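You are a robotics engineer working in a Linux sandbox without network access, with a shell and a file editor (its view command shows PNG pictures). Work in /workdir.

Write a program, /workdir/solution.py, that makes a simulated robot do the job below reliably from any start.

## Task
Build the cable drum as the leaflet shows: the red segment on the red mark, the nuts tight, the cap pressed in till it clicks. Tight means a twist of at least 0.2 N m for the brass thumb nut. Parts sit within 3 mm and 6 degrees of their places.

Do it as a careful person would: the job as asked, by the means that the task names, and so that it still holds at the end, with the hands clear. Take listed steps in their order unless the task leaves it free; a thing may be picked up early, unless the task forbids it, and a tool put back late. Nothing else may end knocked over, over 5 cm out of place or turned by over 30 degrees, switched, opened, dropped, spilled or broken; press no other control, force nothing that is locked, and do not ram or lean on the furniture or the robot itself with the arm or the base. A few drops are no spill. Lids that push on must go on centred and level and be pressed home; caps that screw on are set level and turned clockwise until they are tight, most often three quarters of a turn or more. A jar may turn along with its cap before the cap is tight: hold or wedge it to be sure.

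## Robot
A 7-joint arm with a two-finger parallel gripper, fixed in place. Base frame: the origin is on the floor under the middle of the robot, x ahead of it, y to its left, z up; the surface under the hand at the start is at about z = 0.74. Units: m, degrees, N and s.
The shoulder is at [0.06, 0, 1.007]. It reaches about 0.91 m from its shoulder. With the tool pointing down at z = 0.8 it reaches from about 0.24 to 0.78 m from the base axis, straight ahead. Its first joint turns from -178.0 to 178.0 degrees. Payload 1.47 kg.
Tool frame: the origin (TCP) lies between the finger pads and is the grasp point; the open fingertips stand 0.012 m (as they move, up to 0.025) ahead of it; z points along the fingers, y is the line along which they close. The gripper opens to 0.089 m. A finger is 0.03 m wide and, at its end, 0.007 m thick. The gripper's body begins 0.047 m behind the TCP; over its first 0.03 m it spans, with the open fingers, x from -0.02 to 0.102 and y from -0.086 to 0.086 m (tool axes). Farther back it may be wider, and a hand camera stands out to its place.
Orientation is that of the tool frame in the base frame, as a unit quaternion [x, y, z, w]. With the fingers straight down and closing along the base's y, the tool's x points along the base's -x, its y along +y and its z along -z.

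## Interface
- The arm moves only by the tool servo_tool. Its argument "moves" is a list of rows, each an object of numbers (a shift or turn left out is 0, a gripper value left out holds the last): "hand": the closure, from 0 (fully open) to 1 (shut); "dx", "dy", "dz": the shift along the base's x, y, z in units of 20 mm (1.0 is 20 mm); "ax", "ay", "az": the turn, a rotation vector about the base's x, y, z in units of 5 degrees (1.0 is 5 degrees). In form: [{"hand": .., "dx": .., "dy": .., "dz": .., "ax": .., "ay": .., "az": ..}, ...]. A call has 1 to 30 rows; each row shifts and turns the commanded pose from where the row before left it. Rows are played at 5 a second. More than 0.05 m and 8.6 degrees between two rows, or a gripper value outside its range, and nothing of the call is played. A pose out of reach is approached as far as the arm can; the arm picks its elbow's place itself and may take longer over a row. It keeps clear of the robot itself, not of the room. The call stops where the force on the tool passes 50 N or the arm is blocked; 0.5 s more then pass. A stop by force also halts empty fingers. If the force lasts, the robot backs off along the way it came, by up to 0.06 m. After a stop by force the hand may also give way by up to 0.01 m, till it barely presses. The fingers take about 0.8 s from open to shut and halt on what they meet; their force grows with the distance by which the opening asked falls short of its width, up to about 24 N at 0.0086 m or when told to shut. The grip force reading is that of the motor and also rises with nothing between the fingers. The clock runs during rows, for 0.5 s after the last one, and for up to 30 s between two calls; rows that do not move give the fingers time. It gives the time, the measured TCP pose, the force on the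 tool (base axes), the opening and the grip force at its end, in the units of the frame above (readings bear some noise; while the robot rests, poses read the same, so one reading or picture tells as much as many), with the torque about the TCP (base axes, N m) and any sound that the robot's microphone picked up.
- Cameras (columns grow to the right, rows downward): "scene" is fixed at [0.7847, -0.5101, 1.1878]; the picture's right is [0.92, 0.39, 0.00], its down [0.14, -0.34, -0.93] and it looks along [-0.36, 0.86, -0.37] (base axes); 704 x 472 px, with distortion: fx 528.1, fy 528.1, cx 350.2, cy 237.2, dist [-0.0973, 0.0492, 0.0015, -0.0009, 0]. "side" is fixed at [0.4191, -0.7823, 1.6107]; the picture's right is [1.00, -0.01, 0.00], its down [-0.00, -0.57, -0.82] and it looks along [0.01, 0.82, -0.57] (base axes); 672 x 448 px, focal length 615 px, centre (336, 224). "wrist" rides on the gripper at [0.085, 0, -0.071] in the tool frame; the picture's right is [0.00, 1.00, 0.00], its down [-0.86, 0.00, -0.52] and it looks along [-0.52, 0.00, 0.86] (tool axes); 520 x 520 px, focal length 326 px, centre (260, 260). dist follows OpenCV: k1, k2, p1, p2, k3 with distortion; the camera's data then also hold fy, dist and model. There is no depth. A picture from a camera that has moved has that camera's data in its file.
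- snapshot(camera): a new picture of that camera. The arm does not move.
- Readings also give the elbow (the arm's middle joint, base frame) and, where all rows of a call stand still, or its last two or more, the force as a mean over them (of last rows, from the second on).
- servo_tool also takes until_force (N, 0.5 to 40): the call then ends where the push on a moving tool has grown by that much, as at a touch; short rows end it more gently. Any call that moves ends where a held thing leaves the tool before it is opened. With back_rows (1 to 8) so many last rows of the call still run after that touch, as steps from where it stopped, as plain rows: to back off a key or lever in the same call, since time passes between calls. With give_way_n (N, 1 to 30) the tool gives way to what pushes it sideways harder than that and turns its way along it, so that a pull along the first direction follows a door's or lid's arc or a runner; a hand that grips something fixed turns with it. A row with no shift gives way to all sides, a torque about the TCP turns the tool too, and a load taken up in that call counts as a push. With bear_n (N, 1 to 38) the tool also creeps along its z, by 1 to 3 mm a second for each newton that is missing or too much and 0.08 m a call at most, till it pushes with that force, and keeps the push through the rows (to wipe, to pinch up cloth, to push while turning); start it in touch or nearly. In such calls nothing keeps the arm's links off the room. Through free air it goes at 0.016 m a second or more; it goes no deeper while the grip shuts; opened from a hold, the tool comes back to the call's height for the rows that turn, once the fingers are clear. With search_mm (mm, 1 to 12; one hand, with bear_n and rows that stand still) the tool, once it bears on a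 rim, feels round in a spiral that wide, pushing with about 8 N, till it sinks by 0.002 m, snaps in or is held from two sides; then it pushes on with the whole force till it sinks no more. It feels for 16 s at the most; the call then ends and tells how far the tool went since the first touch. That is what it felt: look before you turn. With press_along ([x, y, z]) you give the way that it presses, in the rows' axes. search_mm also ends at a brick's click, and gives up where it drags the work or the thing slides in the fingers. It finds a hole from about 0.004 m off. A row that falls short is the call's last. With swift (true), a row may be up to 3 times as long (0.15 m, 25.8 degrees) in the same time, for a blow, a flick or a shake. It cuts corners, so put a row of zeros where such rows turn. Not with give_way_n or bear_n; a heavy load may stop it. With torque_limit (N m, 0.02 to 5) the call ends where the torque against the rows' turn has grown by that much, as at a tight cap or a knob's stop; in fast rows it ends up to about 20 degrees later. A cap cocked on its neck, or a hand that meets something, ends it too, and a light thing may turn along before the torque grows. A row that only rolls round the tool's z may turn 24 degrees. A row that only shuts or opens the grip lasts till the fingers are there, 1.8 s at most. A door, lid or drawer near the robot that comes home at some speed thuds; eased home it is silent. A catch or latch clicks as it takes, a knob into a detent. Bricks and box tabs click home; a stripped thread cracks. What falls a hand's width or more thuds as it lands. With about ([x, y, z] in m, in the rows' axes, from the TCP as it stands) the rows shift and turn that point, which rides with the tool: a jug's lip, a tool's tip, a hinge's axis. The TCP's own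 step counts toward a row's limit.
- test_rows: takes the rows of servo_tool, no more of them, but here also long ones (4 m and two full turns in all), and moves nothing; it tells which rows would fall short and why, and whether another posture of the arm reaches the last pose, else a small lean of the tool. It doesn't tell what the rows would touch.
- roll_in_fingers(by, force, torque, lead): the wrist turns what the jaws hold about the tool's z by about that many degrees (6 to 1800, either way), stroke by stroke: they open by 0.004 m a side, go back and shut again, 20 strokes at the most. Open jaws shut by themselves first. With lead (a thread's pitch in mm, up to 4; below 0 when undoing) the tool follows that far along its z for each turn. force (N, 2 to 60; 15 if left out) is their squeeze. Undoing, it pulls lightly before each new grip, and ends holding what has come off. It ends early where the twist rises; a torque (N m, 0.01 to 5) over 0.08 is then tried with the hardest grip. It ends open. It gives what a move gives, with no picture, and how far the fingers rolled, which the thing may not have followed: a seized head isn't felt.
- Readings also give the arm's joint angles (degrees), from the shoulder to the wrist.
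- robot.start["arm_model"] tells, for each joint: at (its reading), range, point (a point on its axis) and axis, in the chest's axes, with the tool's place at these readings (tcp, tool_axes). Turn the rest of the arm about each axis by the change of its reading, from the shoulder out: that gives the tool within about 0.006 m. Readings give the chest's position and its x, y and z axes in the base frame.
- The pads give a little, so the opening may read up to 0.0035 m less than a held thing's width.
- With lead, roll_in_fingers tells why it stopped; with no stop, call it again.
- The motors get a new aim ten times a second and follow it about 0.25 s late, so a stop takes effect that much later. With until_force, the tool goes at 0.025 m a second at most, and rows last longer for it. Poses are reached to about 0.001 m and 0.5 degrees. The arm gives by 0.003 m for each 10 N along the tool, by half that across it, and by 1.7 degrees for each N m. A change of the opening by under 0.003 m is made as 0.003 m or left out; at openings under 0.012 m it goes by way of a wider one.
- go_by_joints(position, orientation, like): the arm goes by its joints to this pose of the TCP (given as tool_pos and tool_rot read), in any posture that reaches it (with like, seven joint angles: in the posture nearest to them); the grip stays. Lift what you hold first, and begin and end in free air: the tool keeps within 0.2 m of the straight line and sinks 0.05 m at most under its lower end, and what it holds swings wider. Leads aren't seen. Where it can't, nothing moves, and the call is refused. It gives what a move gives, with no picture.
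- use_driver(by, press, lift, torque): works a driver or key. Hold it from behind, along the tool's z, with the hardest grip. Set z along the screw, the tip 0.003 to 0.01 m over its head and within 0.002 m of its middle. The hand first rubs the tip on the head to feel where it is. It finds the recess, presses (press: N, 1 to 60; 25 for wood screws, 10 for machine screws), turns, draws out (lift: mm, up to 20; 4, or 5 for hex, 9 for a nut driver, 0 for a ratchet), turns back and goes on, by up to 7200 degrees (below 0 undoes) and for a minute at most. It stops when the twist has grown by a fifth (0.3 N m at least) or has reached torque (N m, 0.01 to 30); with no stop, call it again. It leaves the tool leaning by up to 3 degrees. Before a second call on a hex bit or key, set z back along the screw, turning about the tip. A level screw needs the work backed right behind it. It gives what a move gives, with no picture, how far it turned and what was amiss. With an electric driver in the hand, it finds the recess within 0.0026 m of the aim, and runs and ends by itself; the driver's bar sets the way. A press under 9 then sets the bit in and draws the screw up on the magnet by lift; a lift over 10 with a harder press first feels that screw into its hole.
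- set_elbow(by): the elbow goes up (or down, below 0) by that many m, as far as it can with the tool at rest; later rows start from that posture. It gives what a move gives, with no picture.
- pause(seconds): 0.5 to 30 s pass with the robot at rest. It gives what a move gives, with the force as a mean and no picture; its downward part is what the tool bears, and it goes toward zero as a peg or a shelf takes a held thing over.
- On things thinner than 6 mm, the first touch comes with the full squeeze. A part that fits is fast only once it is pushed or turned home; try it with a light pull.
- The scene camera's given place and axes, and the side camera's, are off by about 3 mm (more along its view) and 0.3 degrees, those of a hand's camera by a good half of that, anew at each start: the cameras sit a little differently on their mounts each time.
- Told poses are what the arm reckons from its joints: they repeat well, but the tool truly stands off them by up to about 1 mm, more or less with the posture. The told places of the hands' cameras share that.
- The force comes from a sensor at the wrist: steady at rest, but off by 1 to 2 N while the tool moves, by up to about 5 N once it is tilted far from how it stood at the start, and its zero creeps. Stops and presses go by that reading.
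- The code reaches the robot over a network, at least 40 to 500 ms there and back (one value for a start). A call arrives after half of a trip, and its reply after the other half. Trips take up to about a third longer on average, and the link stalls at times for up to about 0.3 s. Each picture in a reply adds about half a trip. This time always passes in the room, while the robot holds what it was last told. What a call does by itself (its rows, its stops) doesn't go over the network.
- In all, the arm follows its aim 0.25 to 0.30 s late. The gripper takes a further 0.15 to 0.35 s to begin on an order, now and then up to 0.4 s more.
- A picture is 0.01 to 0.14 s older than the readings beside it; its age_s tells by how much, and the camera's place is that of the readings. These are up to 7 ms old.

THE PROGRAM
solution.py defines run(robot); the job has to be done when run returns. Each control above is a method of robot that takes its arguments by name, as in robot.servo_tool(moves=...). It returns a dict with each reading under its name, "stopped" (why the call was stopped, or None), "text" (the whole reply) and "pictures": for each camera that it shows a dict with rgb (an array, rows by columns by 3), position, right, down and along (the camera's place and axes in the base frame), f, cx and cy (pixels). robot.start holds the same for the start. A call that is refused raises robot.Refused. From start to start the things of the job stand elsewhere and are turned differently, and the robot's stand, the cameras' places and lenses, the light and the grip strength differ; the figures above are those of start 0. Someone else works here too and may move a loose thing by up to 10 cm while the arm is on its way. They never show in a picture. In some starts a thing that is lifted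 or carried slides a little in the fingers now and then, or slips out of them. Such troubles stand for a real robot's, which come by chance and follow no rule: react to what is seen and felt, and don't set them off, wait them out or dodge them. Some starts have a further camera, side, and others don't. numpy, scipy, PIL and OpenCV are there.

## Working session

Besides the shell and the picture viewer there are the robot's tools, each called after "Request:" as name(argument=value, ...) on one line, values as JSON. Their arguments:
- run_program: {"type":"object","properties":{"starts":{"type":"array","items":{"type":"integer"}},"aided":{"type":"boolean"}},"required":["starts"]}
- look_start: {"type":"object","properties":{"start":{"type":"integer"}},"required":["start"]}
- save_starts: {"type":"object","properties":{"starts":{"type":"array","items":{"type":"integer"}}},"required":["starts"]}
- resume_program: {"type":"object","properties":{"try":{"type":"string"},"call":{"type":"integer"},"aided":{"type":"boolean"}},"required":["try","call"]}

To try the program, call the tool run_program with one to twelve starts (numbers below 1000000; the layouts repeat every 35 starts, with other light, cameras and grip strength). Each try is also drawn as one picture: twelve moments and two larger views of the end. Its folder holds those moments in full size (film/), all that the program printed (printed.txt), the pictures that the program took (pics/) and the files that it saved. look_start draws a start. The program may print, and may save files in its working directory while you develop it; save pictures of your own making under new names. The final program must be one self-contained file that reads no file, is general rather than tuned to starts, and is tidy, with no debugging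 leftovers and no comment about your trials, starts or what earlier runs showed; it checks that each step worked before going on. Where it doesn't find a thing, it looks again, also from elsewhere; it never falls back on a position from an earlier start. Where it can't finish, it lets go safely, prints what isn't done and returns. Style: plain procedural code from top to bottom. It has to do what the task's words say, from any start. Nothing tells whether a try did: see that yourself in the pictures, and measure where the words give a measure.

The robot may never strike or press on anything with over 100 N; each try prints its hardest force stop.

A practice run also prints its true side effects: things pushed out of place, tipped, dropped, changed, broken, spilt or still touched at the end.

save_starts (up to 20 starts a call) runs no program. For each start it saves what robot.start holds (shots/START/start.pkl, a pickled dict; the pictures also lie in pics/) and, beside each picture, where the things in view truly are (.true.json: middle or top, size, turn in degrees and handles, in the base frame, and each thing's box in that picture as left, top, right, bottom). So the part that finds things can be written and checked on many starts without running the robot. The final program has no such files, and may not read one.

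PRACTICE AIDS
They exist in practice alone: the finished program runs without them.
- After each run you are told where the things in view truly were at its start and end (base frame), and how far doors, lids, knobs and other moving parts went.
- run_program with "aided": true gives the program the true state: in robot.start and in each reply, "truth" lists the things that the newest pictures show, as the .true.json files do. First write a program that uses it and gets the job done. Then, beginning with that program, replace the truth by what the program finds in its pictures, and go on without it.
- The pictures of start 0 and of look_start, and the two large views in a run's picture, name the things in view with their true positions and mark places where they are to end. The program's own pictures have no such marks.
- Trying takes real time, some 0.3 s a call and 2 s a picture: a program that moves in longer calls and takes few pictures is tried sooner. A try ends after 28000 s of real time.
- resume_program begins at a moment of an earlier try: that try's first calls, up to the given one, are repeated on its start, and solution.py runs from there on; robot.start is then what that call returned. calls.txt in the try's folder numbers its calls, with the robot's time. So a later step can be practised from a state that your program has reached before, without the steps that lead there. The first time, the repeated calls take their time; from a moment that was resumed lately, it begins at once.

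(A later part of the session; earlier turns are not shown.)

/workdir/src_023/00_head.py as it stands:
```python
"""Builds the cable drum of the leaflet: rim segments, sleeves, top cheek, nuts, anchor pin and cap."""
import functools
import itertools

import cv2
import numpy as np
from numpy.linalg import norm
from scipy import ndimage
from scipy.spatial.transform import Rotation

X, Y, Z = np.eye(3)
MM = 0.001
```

```bash
cd /workdir && cat src/00_head.py src/01_debug.py src/10_geometry.py src/20_kit.py
```

```text
"""Builds the cable drum of the leaflet: rim segments, sleeves, top cheek, nuts, anchor pin and cap.

The hub and every part are found by fitting edge models to pictures of the wrist camera. Each part is gripped
with a hold that also suits its seat, or is first laid down a better way round; it is measured again in the
hand, lowered in by touch, and looked at in its seat. Poses are 4 x 4 matrices, lengths are in metres, and all
that is known so far is kept in one dict, the job (see run at the end).
"""
import functools
import itertools

import cv2
import numpy as np
from numpy.linalg import norm
from scipy import ndimage
from scipy.spatial.transform import Rotation

X, Y, Z = np.eye(3)
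MM = 0.001


import pickle, time  #D
np.set_printoptions(precision=2, suppress=True, linewidth=200)  #D
LOG = {"file": None, "views": 0, "t": 0}  #D
def log(*words):  #D
    if LOG["file"]: print(f"{LOG['t']:.0f}", *words, file=LOG["file"], flush=True)  #D
def mm(step): return "[" + " ".join(f"{x * 1e3:.1f}" for x in step[:3]) + (" | " + " ".join(f"{x:.1f}" for x in np.degrees(step[3:])) if len(step) > 3 else "") + "]"  #D
def where(job, frame):  #D
    f = inverse(job["kit"]) @ frame  #D
    return f"{mm(f[:3, 3])} tilt {angle_between(f[:3, 2], Z):.0f} yaw {np.degrees(np.arctan2(f[1, 0], f[0, 0])):.0f}"  #D
def log_call(job, name, arguments, r):  #D
    LOG["t"] = r["t"]; LOG["calls"] = LOG.get("calls", 0) + 1  #D
    extra = {k: v for k, v in r.items() if k not in ("t", "tool_pos", "tool_rot", "wrist_force", "torque", "opening", "grasp_force", "joint angles", "elbow", "text", "pictures", "truth", "chest position", "chest axes", "mean force", "joints allow a turn about the tool's z of") and v is not None and not k.startswith("stopped in")}  #D
    options = {k: v for k, v in arguments.items() if k not in ("moves", "orientation", "position", "like", "until_force")}  #D
    if extra.get("stopped"): extra["stopped"] = extra["stopped"].replace("stopped in ", "").split("; the commanded")[0].replace("the force on the tool changed by as much as was asked", "touch")  #D
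    if extra or options or name != "servo_tool": log("      call", LOG["calls"], name.replace("servo_tool", ""), options or "", "F", r["wrist_force"], extra)  #D
def keep_view(job, reply, view):  #D
    LOG["truth"] = reply.get("truth")  #D
    LOG["views"] += 1; LOG["calls"] = LOG.get("calls", 0) + 1; view["n"] = LOG["views"]  #D
    picture = dict(reply["pictures"]["wrist"]); picture["rgb"] = cv2.imencode(".png", picture["rgb"])[1]  #D
    state = {k: v for k, v in job.items() if k not in ("robot", "reading")}; state["reading"] = {k: v for k, v in job["reading"].items() if k not in ("pictures", "truth")}  #D
    with open("views.pkl", "ab") as f: pickle.dump((picture, state, reply.get("truth")), f)  #D
def true_thing(kind, frame):  #D
    things = LOG.get("truth"); things = things["things"] if isinstance(things, dict) else things  #D
    points = MODELS[kind]["edges"][:, :3]; middle = apply(frame, (points.min(0) + points.max(0)) / 2)  #D
    return middle, min([t for t in things or [] if t["name"] == NAMES[kind]], key=lambda t: norm(middle - t["centre"]), default=None)  #D
def off(kind, frame, axes=np.eye(3)):  #D
    middle, t = true_thing(kind, frame)  #D
    if t is None: return ""  #D
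    miss, tilt = (t["centre"] - middle - Z * 0.0003) @ axes, angle_between(frame[:3, 2], Z)  #D
    fold = (lambda a: min(a, 180 - a)) if kind in ("red", "white", "sleeve") else (lambda a: a)  #D
    return f"TRUTH {mm(miss)} tilt {t['tilt']} vs {tilt:.0f}" if norm(miss) > 0.0025 or abs(fold(tilt) - fold(t["tilt"])) > 3 else ""  #D
def show_hold(hold): return f"w{hold['width'] * 1e3:.0f} t{hold['tilt']} c{hold['cost']:.1f} g{hold['gaps'][0] * 1e3:.0f}" + (f" tip{np.degrees(turn_vector(hold['tip'][:3, :3])).round()}" if hold['tip'][:3, :3].trace() < 2.999 else "")  #D
# ---------------------------------------------------------------- poses and solids

def turn(vector):
    """Rotation matrix of a rotation vector in radians."""
    return cv2.Rodrigues(np.asarray(vector, float))[0]


def turn_vector(rotation):
    return Rotation.from_matrix(rotation).as_rotvec()


def about(axis, degrees):
    return turn(np.asarray(axis, float) * np.radians(degrees))


def pose(position=(0, 0, 0), rotation=None):
    result = np.eye(4)
    result[:3, 3] = position
    if rotation is not None:
        result[:3, :3] = rotation
    return result


def inverse(frame):
    return pose(-frame[:3, :3].T @ frame[:3, 3], frame[:3, :3].T)


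def apply(frame, points):
    return np.asarray(points) @ frame[:3, :3].T + frame[:3, 3]


def shifted(frame, shift):
    return pose(frame[:3, 3] + shift, frame[:3, :3])


def nudged(frame, step):
    """The frame shifted by step[:3] and turned about its own origin by step[3:], both in the parent's axes."""
    return pose(frame[:3, 3] + step[:3], turn(step[3:6]) @ frame[:3, :3])


def difference(goal, frame):
    """The step that nudges frame onto goal."""
    return np.r_[goal[:3, 3] - frame[:3, 3], turn_vector(goal[:3, :3] @ frame[:3, :3].T)]


def unit(vector):
    return np.asarray(vector, float) / max(norm(vector), 1e-12)


def angle_between(first, second):
    return np.degrees(np.arccos(np.clip(unit(first) @ unit(second), -1, 1)))


def swing(source, target):
    """The shortest rotation that takes one direction to another."""
    axis = np.cross(source, target)
    if norm(axis) < 1e-9:
        axis = np.cross(source, X if abs(source[0]) < 0.9 else Y)
    return about(unit(axis), angle_between(source, target))


def leanings(rings):
    """Rotations that lean the z axis by each (tilt, count) toward that many bearings."""
    return [about(Z, 360 * k / count) @ about(X, tilt) for tilt, count in rings for k in range(count)]


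def bearing_of(frame):
    """The compass direction of a frame's x axis, in degrees."""
    return np.degrees(np.arctan2(frame[1, 0], frame[0, 0]))


def polar(radius, degrees, z=0.0):
    return np.array([radius * np.cos(np.radians(degrees)), radius * np.sin(np.radians(degrees)), z])


def disc(radius, low, high, at=(0, 0)):
    return "disc", (radius,), (high - low) / 2, pose((at[0], at[1], (low + high) / 2))


def box(xs, ys, zs, frame=np.eye(4)):
    low, high = np.sort([xs, ys, zs]).T
    half = (high - low) / 2
    return "box", tuple(half[:2]), half[2], frame @ pose((low + high) / 2)


def arc(inner, outer, half_angle, half_height, at):
    """A ring sector that is symmetric about its y axis."""
    return "arc", (outer, inner, np.radians(half_angle)), half_height, pose(at)


def placed(solids, frame):
    return [(shape, size, height, frame @ own) for shape, size, height, own in solids]


def flat_distance(shape, size, x, y):
    """Signed distance to the cross-section of a solid."""
    if shape == "box":
        dx, dy = abs(x) - size[0], abs(y) - size[1]
        return np.hypot(np.maximum(dx, 0), np.maximum(dy, 0)) + np.minimum(np.maximum(dx, dy), 0)
    radius = np.hypot(x, y)
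    if shape == "disc":
        return radius - size[0]
    beyond_end = abs(x) * np.cos(size[2]) - y * np.sin(size[2])
    return np.maximum(np.maximum(radius - size[0], size[1] - radius), beyond_end)


def distance(solid, points):
    """Signed distance from points to a solid."""
    shape, size, height, frame = solid
    local = (points - frame[:3, 3]) @ frame[:3, :3]
    flat, tall = flat_distance(shape, size, local[..., 0], local[..., 1]), abs(local[..., 2]) - height
    return np.hypot(np.maximum(flat, 0), np.maximum(tall, 0)) + np.minimum(np.maximum(flat, tall), 0)


def hidden(points, eye, solids, grow):
    """Which of the points the solids, grown by a margin, hide from the eye."""
    result = np.zeros(len(points), bool)
    if not len(points):
        return result
    centre = points.mean(0)
    spread, sight = norm(points - centre, axis=1).max(), eye - centre
    for shape, size, height, frame in solids:
        offset = frame[:3, 3] - centre
        aside = offset - sight * min(max(offset @ sight / (sight @ sight), 0), 1)
        if (aside @ aside) ** 0.5 > spread + sum(size[:2]) + height + grow:
            continue
        start = (points - frame[:3, 3]) @ frame[:3, :3]
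        ray = (eye - frame[:3, 3]) @ frame[:3, :3] - start + 1e-12
        enter, leave = np.zeros(len(points)), np.ones(len(points))
        for axis, half in enumerate((*size, height)) if shape == "box" else [(2, height)]:
            first, second = (-half - grow - start[:, axis]) / ray[:, axis], (half + grow - start[:, axis]) / ray[:, axis]
            enter, leave = np.maximum(enter, np.minimum(first, second)), np.minimum(leave, np.maximum(first, second))
        if shape != "box":
            square = ray[:, 0] ** 2 + ray[:, 1] ** 2
            middle = -(start[:, 0] * ray[:, 0] + start[:, 1] * ray[:, 1]) / square
            reach = middle ** 2 - (start[:, 0] ** 2 + start[:, 1] ** 2 - (size[0] + grow) ** 2) / square
            reach = np.sqrt(np.maximum(reach, 0))
            enter, leave = np.maximum(enter, middle - reach), np.minimum(leave, middle + reach)
        hit = leave > enter
        if shape == "arc" and hit.any():
            along = enter[hit, None] + (leave - enter)[hit, None] * np.linspace(0, 1, 14) ** 2
            x, y = start[hit, :1] + along * ray[hit, :1], start[hit, 1:2] + along * ray[hit, 1:2]
            hit[hit] = (flat_distance(shape, size, x, y) < grow).any(1)
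        result |= hit
    return result


# ---------------------------------------------------------------- edges of models

def rim(radius, z, at=(0, 0), span=(0, 360), step=0.002):
    """Samples of a circular edge: one row of point and tangent each."""
    count = max(12, int(radius * np.radians(span[1] - span[0]) / step))
    angles = np.radians(span[0] + (span[1] - span[0]) * (np.arange(count) + 0.5) / count)
    cos, sin, one = np.cos(angles), np.sin(angles), np.ones(count)
    return np.c_[at[0] + radius * cos, at[1] + radius * sin, z * one, -sin, cos, 0 * one]


def line(*corners, step=0.002):
    """Samples of the straight edges that join the corners."""
    rows = []
    for start, end in zip(np.array(corners[:-1], float), np.array(corners[1:], float)):
        count = max(2, int(norm(end - start) / step))
        points = start + (end - start) * ((np.arange(count) + 0.5) / count)[:, None]
        rows.append(np.c_[points, np.tile(unit(end - start), (count, 1))])
    return np.vstack(rows)


def wall(radius, low, high, at=(0, 0), step=0.002):
    """Samples of a cylinder's axis with its radius; the two outlines follow from the eye's place."""
    heights = line((*at[:2], low), (*at[:2], high), step=step)[:, :3]
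    return np.c_[heights, np.full(len(heights), radius)]


def model(solids, edges, walls=(), pieces=()):
    """A shape: its solids, its sharp edges, its round walls, and corner points of its coloured convex pieces."""
    return {"solids": solids, "edges": np.vstack(edges), "walls": np.vstack([np.zeros((0, 4)), *walls]), "pieces": pieces}


def outline(shape, frame, eye):
    """Points and tangents, in the model's own axes, of the edges that face the eye."""
    eye = apply(inverse(frame), eye)
    centres, radii = shape["walls"][:, :3], shape["walls"][:, 3:]
    toward = (eye - centres) * [1, 1, 0]
    away = norm(toward, axis=1, keepdims=True) + 1e-9
    cos = np.minimum(radii / away, 1)
    across = np.cross(toward, Z) / away * np.sqrt(1 - cos ** 2) * radii
    centres = centres + toward / away * cos * radii
    sides = np.vstack([centres + across, centres - across])[np.tile(cos[:, 0] < 0.6, 2)]
    edges = np.vstack([shape["edges"], np.c_[sides, np.tile(Z, (len(sides), 1))]])
    edges = edges[~hidden(edges[:, :3], eye, shape["solids"], -0.0001)]
    return edges[:, :3], edges[:, 3:]


# ---------------------------------------------------------------- the kit
# The kit frame lies on the drum's axis at the top of the parts board; its -y points at the red mark.

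TABLE_TOP, TABLE_FRONT = -0.013, -0.2
HUB_TOP, PIN_TOP, STUD_TOP, TUBE_TOP = 0.035, 0.049, 0.081, 0.0895
RIM_RADIUS, STUD_RADIUS = 0.083, 0.054
RIM_TOP = HUB_TOP + 0.024
CHEEK_TOP = RIM_TOP + 0.005
RED_SLOT, WHITE_SLOTS, STUD_ANGLES = 270, (90, 30, 150, 330, 210), (120, 0, 240)
STUDS = [polar(STUD_RADIUS, angle) for angle in STUD_ANGLES]
PINS = [polar(RIM_RADIUS, slot + side) for slot in (RED_SLOT, *WHITE_SLOTS) for side in (-18, 18)]
ANCHOR = polar(RIM_RADIUS, RED_SLOT)

HUB = model(
    [disc(0.1, 0, HUB_TOP), disc(0.0159, HUB_TOP, TUBE_TOP)]
    + [disc(0.003, HUB_TOP, PIN_TOP, at) for at in PINS] + [disc(0.004, HUB_TOP, STUD_TOP, at) for at in STUDS],
    [rim(0.0998, HUB_TOP, step=0.004), rim(0.0159, TUBE_TOP), rim(0.01355, TUBE_TOP),
     line((0, -0.0706, HUB_TOP), (0.0112, -0.045, HUB_TOP), (-0.0112, -0.045, HUB_TOP), (0, -0.0706, HUB_TOP)),
     line(*[(x, y, HUB_TOP) for x, y in ((-0.0122, -0.099), (-0.0122, -0.0948), (0.0122, -0.0948), (0.0122, -0.099))])]
    + [rim(0.0021, PIN_TOP, at) for at in PINS] + [rim(0.0031, STUD_TOP, at) for at in STUDS],
    [wall(0.0159, HUB_TOP, TUBE_TOP - 0.002, step=0.003)]
    + [wall(0.003, HUB_TOP + 0.002, PIN_TOP - 0.003, at) for at in PINS]
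    + [wall(0.004, HUB_TOP + 0.002, STUD_TOP - 0.003, at) for at in STUDS])

BOARD = box((-0.38, 0.38), (-0.165, 0.105), (TABLE_TOP - 0.02, 0))
TABLE = box((-0.585, 0.585), (TABLE_FRONT, 0.3), (TABLE_TOP - 0.04, TABLE_TOP))
PEGS = [disc(0.003, 0, 0.008, (x, -0.138)) for x in (-0.1, -0.048, 0.004, 0.065, 0.125, 0.185)]
PIN_BLOCK = box((0.322, 0.348), (-0.151, -0.125), (0, 0.028))
LABEL = box((-0.167, -0.089), (0.078, 0.1), (-0.002, 0))
LEAFLET_PLACE, LEAFLET_SLOPE = pose((0, 0.115, TABLE_TOP)), pose(rotation=about(X, -27))
LEAFLET_CORNERS = [(-0.21, 0, 0), (-0.21, 0, 0.297), (0.21, 0, 0.297), (0.21, 0, 0), (-0.21, 0, 0)]
LEAFLET = model([box((-0.218, 0.218), (0, 0.03), (0, 0.305), LEAFLET_SLOPE), box((-0.224, 0.224), (0, 0.2), (0, 0.004))],
                [line(*apply(LEAFLET_SLOPE, LEAFLET_CORNERS), step=0.01)])
WALLS = [box((-1, 1), (0.3, 0.5), (-1, 2)), box((-0.8, -0.6), (-1, 1), (-1, 2))]
CHEEK_REST = pose((0.255, 0, 0.013))
CHEEK_STAND = [disc(0.04, 0, 0.008, CHEEK_REST[:2, 3]), disc(0.0125, 0.008, 0.012, CHEEK_REST[:2, 3])]
FURNITURE = [BOARD, TABLE, PIN_BLOCK, *CHEEK_STAND, *PEGS, *WALLS]
ROBOT_FOOT = [box((-0.2, 0.2), (-0.2, 0.2), (0, 0.745)), disc(0.085, 0.7, 1.06, (0.06, 0))]


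def segment_model(holes):
    """A rim segment about the middle of its bolt circle, bulging toward +y."""
    centre = np.array([0, -RIM_RADIUS, 0])
    radii, half_angle, faces = (0.072, 0.094), 29.4, (-0.012, 0.012)
    ends = (90 - half_angle, 90 + half_angle)
    edges = [rim(radius, z, centre, ends, 0.003) for radius in radii for z in faces]
    for end in ends:
        corners = [centre + polar(radii[r], end, faces[z]) for r, z in ((0, 0), (0, 1), (1, 1), (1, 0), (0, 0))]
        edges.append(line(*corners, step=0.003))
    edges += [rim(0.0033, z, centre + polar(RIM_RADIUS, 90 + hole), step=0.001) for hole in holes for z in faces]
    cuts = np.array([[centre + polar(radius, angle, z) for radius in radii for z in faces] for angle in np.linspace(*ends, 6)])
    return model([arc(*radii, half_angle, 0.012, centre)], edges, pieces=np.concatenate([cuts[:-1], cuts[1:]], 1))


def round_model(*profile, bore=0.0):
    """A turned part from its profile of (radius, height) in mm, bottom first, with a bore through it."""
    profile = np.array(profile) * MM
    edges = [rim(*point, step=0.0015) for point in profile]
    edges += [rim(bore * MM, z, step=0.0006) for z in profile[[0, -1], 1] if bore]
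    steps = [(lower[0], upper[0], lower[1], upper[1]) for lower, upper in zip(profile, profile[1:]) if upper[1] > lower[1]]
    walls = [wall(radius, low, high, step=0.0015) for radius, other, low, high in steps if radius == other]
    pieces = [np.vstack([rim(radius, low, step=0.003), rim(other, high, step=0.003)])[:, :3]
              for radius, other, low, high in steps if radius > 0.005]
    return model([disc(min(radius, other), low, high) for radius, other, low, high in steps], edges, walls, pieces)


MODELS = {
    "red": segment_model((-18, 0, 18)),
    "white": segment_model((-18, 18)),
    "sleeve": round_model((7.95, -11.9), (7.95, 11.9), bore=4.5),
    "nut": round_model((8, -8), (8, -2.1), (12.75, -2.1), (12.75, 8.1), bore=4),
    "pin": round_model((2.2, -33.3), (3, -32.1), (3, -7.8), (9, -7.8), (9, 6.5), (8, 7.5)),
    "cap": round_model((11.7, -15), (13.2, -13), (13.2, -5), (16, -5), (16, 3.5), (14.5, 5)),
    "cheek": model(
        [disc(0.1, -0.005, 0), disc(0.0228, 0, 0.015)],
        [rim(0.0997, 0, step=0.004), rim(0.0228, 0.015), rim(0.0167, 0.015)]
        + [rim(radius, 0, ANCHOR) for radius in (0.0037, 0.00935, 0.01295)] + [rim(0.0048, 0, at) for at in STUDS],
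        [wall(0.0228, 0, 0.015)]),
}
SEGMENTS, ROUND = ("red", "white"), ("sleeve", "nut", "pin", "cap")
NAMES = {"red": "red rim segment", "white": "white rim segment", "sleeve": "spacer sleeve", "cheek": "top drum cheek",
         "nut": "brass thumb nut", "pin": "anchor pin", "cap": "shaft cap"}
COUNTS = {"red": 1, "white": 5, "sleeve": 3, "cheek": 1, "nut": 3, "pin": 1, "cap": 1}
HUES = {"red": 20, "white": 122, "sleeve": 122, "nut": -88, "pin": -108, "cap": -30, "cheek": 122}


# ---------------------------------------------------------------- the hand

OPEN = 0.0887


def fingertip(opening):
    """How far the fingertips stand ahead of the TCP."""
    return np.sqrt(0.055 ** 2 - (opening / 2 - 0.009) ** 2) - 0.0299


def finger_solids(opening):
    """Pad plate, rib, knuckle and link of both fingers in the tool frame."""
    tip = fingertip(opening)
    pieces = ((0.015, 0, 0.007, 0, 0.039), (0.006, 0.004, 0.014, 0.0095, 0.04),
              (0.014, 0.003, 0.019, 0.038, 0.07), (0.01, 0.015, 0.034, 0.048, 0.072), (0.01, 0.03, 0.05, 0.06, 0.085))
    return [box((-x, x), (side * (opening / 2 + inner), side * (opening / 2 + outer)), (tip - back, tip - front))
            for x, inner, outer, front, back in pieces for side in (-1, 1)]


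HAND_BODY = [box((-0.024, 0.026), (-0.052, 0.052), (-0.08, -0.047)), box((-0.04, 0.04), (-0.052, 0.052), (-0.15, -0.08)),
             box((-0.066, -0.04), (-0.025, 0.025), (-0.135, -0.078)), box((0.07, 0.106), (-0.016, 0.016), (-0.1, -0.058))]


def skin(solid, step):
    """Points spread over the surface of a solid."""
    shape, size, height, frame = solid
    if shape == "box":
        axes = [np.linspace(-half, half, int(2 * half / step) + 2) for half in (*size, height)]
        grid = np.stack(np.meshgrid(*axes), -1).reshape(-1, 3)
        return apply(frame, grid[np.isclose(abs(grid), (*size, height)).any(1)])
    radii, span = (size[:2], 90 + np.degrees(size[2]) * np.array([-1, 1])) if shape == "arc" else (size, (0, 360))
    levels = np.linspace(-height, height, int(2 * height / step) + 2)
    return apply(frame, np.vstack([rim(radius, z, span=span, step=step)[:, :3] for radius in radii for z in levels]))


def spheres_on(solids, step, room):
    """Points over solids, each with the room it wants around it."""
    points = np.vstack([np.zeros((0, 3))] + [skin(solid, step) for solid in solids])
    return np.c_[points, np.full(len(points), room)]


@functools.lru_cache(64)
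def hand_spheres(opening):
    """The hand in the tool frame, as points with the room that they want."""
    fingers = finger_solids(opening)
    return np.vstack([spheres_on(fingers[:4], 0.005, 0.0008), spheres_on(fingers[4:], 0.009, 0.002),
                      spheres_on(HAND_BODY, 0.018, 0.005)])
```

```bash
cd /workdir && cat src/30_arm.py
```

```text
# ---------------------------------------------------------------- the arm

def arm_sizes(start):
    """The shoulder's place and the (forward, up) extent of upper arm, forearm and wrist with all joints at zero."""
    told, undo, points = start["arm_model"], np.eye(4), []
    for point, axis, reading in zip(told["point"], told["axis"], told["at"]):
        points.append(apply(undo, point))
        undo = undo @ pose(point, about(unit(axis), -reading)) @ pose(-np.array(point))
    links = np.diff([points[0], points[3], points[5], apply(undo, told["tcp"])], axis=0)[:, ::2]
    return {"shoulder": points[0] + start["chest position"], "links": links}


def solve_arm(job, tools):
    """Elbow-up joint angles for tool poses, the reach left to spare, and spheres around wrist and forearm."""
    upper, fore, hand = job["arm"]["links"]
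    long_upper, long_fore = norm(upper), norm(fore)
    position, tool_x, tool_y, tool_z = (np.asarray(tools)[:, None, :3, k] for k in (3, 0, 1, 2))

    def chain(roll):
        offset = tool_x * np.cos(roll)[..., None] - tool_y * np.sin(roll)[..., None]
        wrist = position - hand[1] * tool_z + hand[0] * offset
        x, y, z = np.moveaxis(wrist - job["arm"]["shoulder"], -1, 0)
        span = np.sqrt(x * x + y * y + z * z)
        bend = np.arccos(np.clip((span ** 2 - long_upper ** 2 - long_fore ** 2) / (2 * long_upper * long_fore), -1, 1))
        rise = np.arctan2(np.hypot(x, y), z) - np.arctan2(long_fore * np.sin(bend), long_upper + long_fore * np.cos(bend))
        first, pitch = np.arctan2(y, x), rise + bend - np.arctan2(*fore)
        second = rise - np.arctan2(*upper)
        forearm = np.stack([np.sin(pitch) * np.cos(first), np.sin(pitch) * np.sin(first), np.cos(pitch)], -1)
        side = np.stack([-np.sin(first), np.cos(first), 0 * first], -1)
        hinge = np.cross(offset, tool_z)
        fifth = np.arctan2((np.cross(side, hinge) * forearm).sum(-1), (side * hinge).sum(-1))
        sixth = np.arctan2((np.cross(hinge, forearm) * tool_z).sum(-1), (forearm * tool_z).sum(-1))
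        joints = np.stack([first, second, 0 * first, pitch - second, fifth, sixth, roll + 0 * first], -1)
        return (hinge * forearm).sum(-1), joints, long_upper + long_fore - span, wrist, forearm

    rolls = np.radians(np.arange(-180, 181, 10.0))
    skew, joints = chain(rolls[None])[:2]
    crossing = skew[:, :-1] * skew[:, 1:] <= 0
    best = np.where(crossing, abs(joints[:, :-1, 4]), 9).argmin(1)
    before, after = skew[np.arange(len(best)), best], skew[np.arange(len(best)), best + 1]
    roll = rolls[best] + np.radians(10) * np.clip(before / (before - after + 1e-12), 0, 1)
    _, joints, spare, wrist, forearm = chain(roll[:, None])
    centres = [position - back * tool_z for back in (0.16, 0.2, 0.25)]
    centres += [wrist - back * forearm for back in (0, 0.08, 0.16, 0.24)]
    return np.degrees(joints[:, 0]), spare[:, 0], np.concatenate(centres, 1)


def strain(joints, spare):
    """A cost of arm postures that is infinite where the arm cannot work."""
    fourth, fifth, sixth, seventh = joints[:, 3], abs(joints[:, 4]), joints[:, 5], abs(joints[:, 6])
    possible = (spare > 0.005) & (fourth < 168) & (fifth < 120) & (sixth > -60) & (sixth < 128) & (seventh < 155)
    cost = (np.maximum(0.03 - spare, 0) * 60 + np.maximum(seventh - 100, 0) / 40 + np.maximum(fifth - 60, 0) / 60
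            + np.maximum(fourth - 135, 0) / 10 + np.maximum(20 - sixth, 0) / 60)
    return np.where(possible, cost, np.inf)


def shunning(job, tools):
    """A cost of tool poses that are like those at which something went wrong before."""
    cost = np.zeros(len(tools))
    for other in job["shunned"]:
        near = norm(tools[:, :3, 3] - other[:3, 3], axis=1) < 0.06
        cost += 4 * (near & (tools[:, :3, 2] @ other[:3, 2] > 0.93) & (tools[:, :3, 0] @ other[:3, 0] > 0.8))
    return cost


def obstacles(job, without=None):
    """Every known solid in the base frame but one part."""
    solids = ROBOT_FOOT + placed(FURNITURE + HUB["solids"], job["kit"]) + placed(LEAFLET["solids"], job["leaflet"])
    for part in job["parts"]:
        if part is not without and part is not job["held"]:
            solids += placed(MODELS[part["kind"]]["solids"], part["pose"])
    return solids


def clearance(tools, spheres, arm, solids):
    """For each tool pose, how much more room than it wants the hand and the arm have, up to 1 cm."""
    tools = np.asarray(tools)
    points = np.concatenate([spheres[:, :3] @ tools[:, :3, :3].transpose(0, 2, 1) + tools[:, None, :3, 3], arm], 1)
    radii = np.tile(np.r_[spheres[:, 3], np.full(arm.shape[1], 0.055)], len(tools))
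    owner = np.repeat(np.arange(len(tools)), points.shape[1])
    points = points.reshape(-1, 3)
    low, high = (points - radii[:, None] - 0.01).T.copy(), (points + radii[:, None] + 0.01).T.copy()
    result = np.full(len(tools), 0.01)
    for solid in solids:
        shape, size, height, frame = solid
        extent = abs(frame[:3, :3]) @ [size[0], size[1] if shape == "box" else size[0], height]
        near = np.flatnonzero(low[2] < frame[2, 3] + extent[2])
        for axis in (0, 1):
            near = near[(low[axis, near] < frame[axis, 3] + extent[axis]) & (high[axis, near] > frame[axis, 3] - extent[axis])]
        np.minimum.at(result, owner[near], distance(solid, points[near]) - radii[near])
    return result


def rate_poses(job, tools, spheres, solids):
    """The cost of putting the hand at each of the poses; infinite where it is out of reach or has no room."""
    tools = np.asarray(tools)
    joints, spare, arm = solve_arm(job, tools)
    cost = strain(joints, spare)
    usable = np.flatnonzero(np.isfinite(cost))
    for first in range(0, len(usable), 100):
        batch = usable[first:first + 100]
        room = clearance(tools[batch], spheres, arm[batch], solids)
        cost[batch] += np.where(room < 0, np.inf, np.maximum(0.003 - room, 0) * 300)
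    return cost


# ---------------------------------------------------------------- moving

def command(job, name, **arguments):
    """Calls a control of the robot and keeps its readings; a refused call counts as a stop on the spot."""
    try:
        reply = getattr(job["robot"], name)(**arguments)
    except job["robot"].Refused:
        reply = dict(job["reading"], stopped="refused", heard=None)
    job["reading"] = reply
    job["clicked"] |= any(sound in str(reply.get("heard")) for sound in ("click", "snap"))
    job["slipped"] |= "left the tool" in str(reply.get("stopped"))
    log_call(job, name, arguments, reply)  #D
    return reply


def tool_pose(job):
    return pose(job["reading"]["tool_pos"], Rotation.from_quat(job["reading"]["tool_rot"]).as_matrix())


def tool_rotation(heading, tilt):
    """Fingers down with the camera toward the heading; a positive tilt raises the camera."""
    return about(Z, heading) @ about(Y, -tilt) @ about(X, 180)


def roll_between(start, goal):
    """The turn about the tool's z, in degrees, that is left once the tool points the goal's way."""
    left = (swing(start[:3, 2], goal[:3, 2]) @ start[:3, :3]).T @ goal[:3, :3]
    return np.degrees(np.arctan2(left[1, 0], left[0, 0]))


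def sweep(start, goal, step, angle_step=6.0, roll=None):
    """Poses along the straight way from start to goal, with a given roll about the tool's z if it matters."""
    roll = roll_between(start, goal) if roll is None else roll
    tilt, shift = turn_vector(swing(start[:3, 2], goal[:3, 2])), goal[:3, 3] - start[:3, 3]
    count = int(max(norm(shift) / step, np.hypot(roll, np.degrees(norm(tilt))) / angle_step)) + 1
    return [pose(start[:3, 3] + share * shift, turn(share * tilt) @ start[:3, :3] @ about(Z, share * roll))
            for share in np.arange(1, count + 1) / count]


def rows_along(start, poses):
    """The rows of servo_tool that lead from a start through the poses."""
    steps = [difference(after, before) for before, after in zip([start, *poses], poses)]
    return [dict(zip(("dx", "dy", "dz", "ax", "ay", "az"), map(float, np.r_[step[:3] / 0.02, np.degrees(step[3:]) / 5])))
            for step in steps]


def follow(job, poses, rest=1, **options):
    """Plays a list of poses; tells whether the arm got through them unstopped."""
    for first in range(0, len(poses), 26):
        rows = rows_along(tool_pose(job), poses[first:first + 26])
        if command(job, "servo_tool", moves=rows + [{}] * rest, **options)["stopped"]:
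            return False
    return True


def glide(job, goal, step=0.02, rest=1, **options):
    """Goes straight to a pose; tells whether the arm got there unstopped."""
    return follow(job, sweep(tool_pose(job), goal, step), rest, **options)


def set_hand(job, opening):
    command(job, "servo_tool", moves=[{"hand": float(np.clip(1 - opening / OPEN, 0, 1))}])


def moving_spheres(job):
    """The hand as it stands with what it carries."""
    load = placed(MODELS[job["held"]["kind"]]["solids"], job["grip"]) if job["held"] else []
    return np.vstack([hand_spheres(round(job["reading"]["opening"], 3)), spheres_on(load, 0.006, 0.001)])


def raised(job, tool, height):
    """The pose lifted to at least a height over the board, and drawn in where the arm would be stretched."""
    tool = shifted(tool, Z * max(job["kit"][2, 3] + height - tool[2, 3], 0))
    inward = unit((job["arm"]["shoulder"] - tool[:3, 3]) * [1, 1, 0])
    return shifted(tool, inward * 1.1 * max(0.012 - solve_arm(job, [tool])[1][0], 0)) if height > 0 else tool


def edge_distance(job, tool):
    """How far behind the table's front edge the held part is with the hand at a pose."""
    return (inverse(job["kit"]) @ tool @ job["grip"])[1, 3] - TABLE_FRONT


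def over_board(job, tool, margin=0.065):
    """The pose drawn back, so that what the hand carries is at least a margin behind the table's front edge."""
    return shifted(tool, job["kit"][:3, 1] * max(margin - edge_distance(job, tool), 0)) if job["held"] else tool


def leave_edge(job):
    """Brings a part that was picked up near the table's front edge in over the board, as far as there is room."""
    start, spheres, solids = tool_pose(job), moving_spheres(job), obstacles(job)
    margins = [margin for margin in (0.12, 0.1, 0.08, 0.06) if margin > edge_distance(job, start) + 0.03]
    for margin, rise in sorted(itertools.product(margins, (0, 0.012, 0.024)), key=lambda way: 2 * way[1] - way[0]):
        above = shifted(start, Z * rise)
        inward = sweep(above, over_board(job, shifted(above, Z * 0.012), margin), 0.01)
        if np.isfinite(rate_poses(job, inward, spheres + [0, 0, 0, 0.004], solids)).all():
            follow(job, sweep(start, above, 0.012) + inward)
            return


def find_route(job, goal):
    """The lowest free way to the goal: up, across, with the wrist turning within its range, and down."""
    start, solids = tool_pose(job), obstacles(job)
    spheres = moving_spheres(job)
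    joints, _, arm = solve_arm(job, [start, goal])
    wanted_room = min(0.008, clearance([start, goal], spheres, arm, solids).min() - 0.001)
    wrist_turn = joints[1, 6] - job["reading"]["joint angles"][6]
    front = apply(job["kit"], (0, -0.1, 0))
    short = norm((goal - start)[:2, 3]) < 0.03
    for detour, height in itertools.product((False, True), (0, 0.08, 0.1, 0.125, 0.15, 0.18, 0.22, 0.27, 0.33)[not short:]):
        first, last = (raised(job, over_board(job, end) if height and not detour else end, height) for end in (start, goal))
        roll = roll_between(first, last)
        roll += 360 * round((wrist_turn - roll) / 360)
        across = sweep(first, last, 0.025, 7.0, roll)
        if detour:
            bulge = (front - across[len(across) // 2][:3, 3]) * [1, 1, 0]
            across = sweep(first, last, 0.025 / (1 + 3 * norm(bulge) / (norm(last[:3, 3] - first[:3, 3]) + 0.02)), 7.0, roll)
            across = [shifted(step, bulge * np.sin(np.pi * (k + 1) / len(across))) for k, step in enumerate(across)]
        way = sweep(start, first, 0.02) + across + sweep(last, goal, 0.02)
        joints, spare, arm = solve_arm(job, way)
        if spare.min() < 0.002 or joints[:, 3].max() > 172 or joints[:, 5].max() > 135:
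            continue
        room = clearance(way, spheres, arm, solids)
        ends = np.minimum(*(norm(np.array(way)[:, :3, 3] - end[:3, 3], axis=1) for end in (start, goal)))
        if (room >= np.minimum(wanted_room + ends * 0.1, 0.008)).all():
            return way
    return None


def change_posture(job, goal):
    """Goes by joints, well above the bench, to the elbow-up posture over the goal."""
    above = raised(job, goal, 0.3)
    glide(job, raised(job, tool_pose(job), 0.3))
    like = [float(angle) for angle in solve_arm(job, [above])[0][0]]
    orientation = Rotation.from_matrix(above[:3, :3]).as_quat().tolist()
    command(job, "go_by_joints", position=above[:3, 3].tolist(), orientation=orientation, like=like)


def posture_has_drifted(job):
    now, wanted = np.array(job["reading"]["joint angles"]), solve_arm(job, [tool_pose(job)])[0][0]
    return abs(now[2]) > 70 or abs(now[4] - wanted[4]) > 50 or abs(now[6] - wanted[6]) > 50


def has_dropped(job):
    return job["held"] is not None and (job["slipped"] or job["reading"]["opening"] < 0.003)


def travel(job, goal):
    """Takes the hand to a pose in free air; tells whether it arrived."""
    for attempt in range(3):
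        if attempt or (not job["held"] and posture_has_drifted(job)):
            change_posture(job, goal)
        way = find_route(job, goal)
        if way and follow(job, way):
            error = difference(goal, tool_pose(job))
            if norm(error[:3]) < 0.004 and norm(error[3:]) < 0.03:
                return True
        log("   travel failed", way is not None, mm(difference(goal, tool_pose(job))), job["reading"]["joint angles"], solve_arm(job, [goal])[0][0].round())  #D
        if has_dropped(job):
            return False
    job["shunned"].append(goal)
    return False
```

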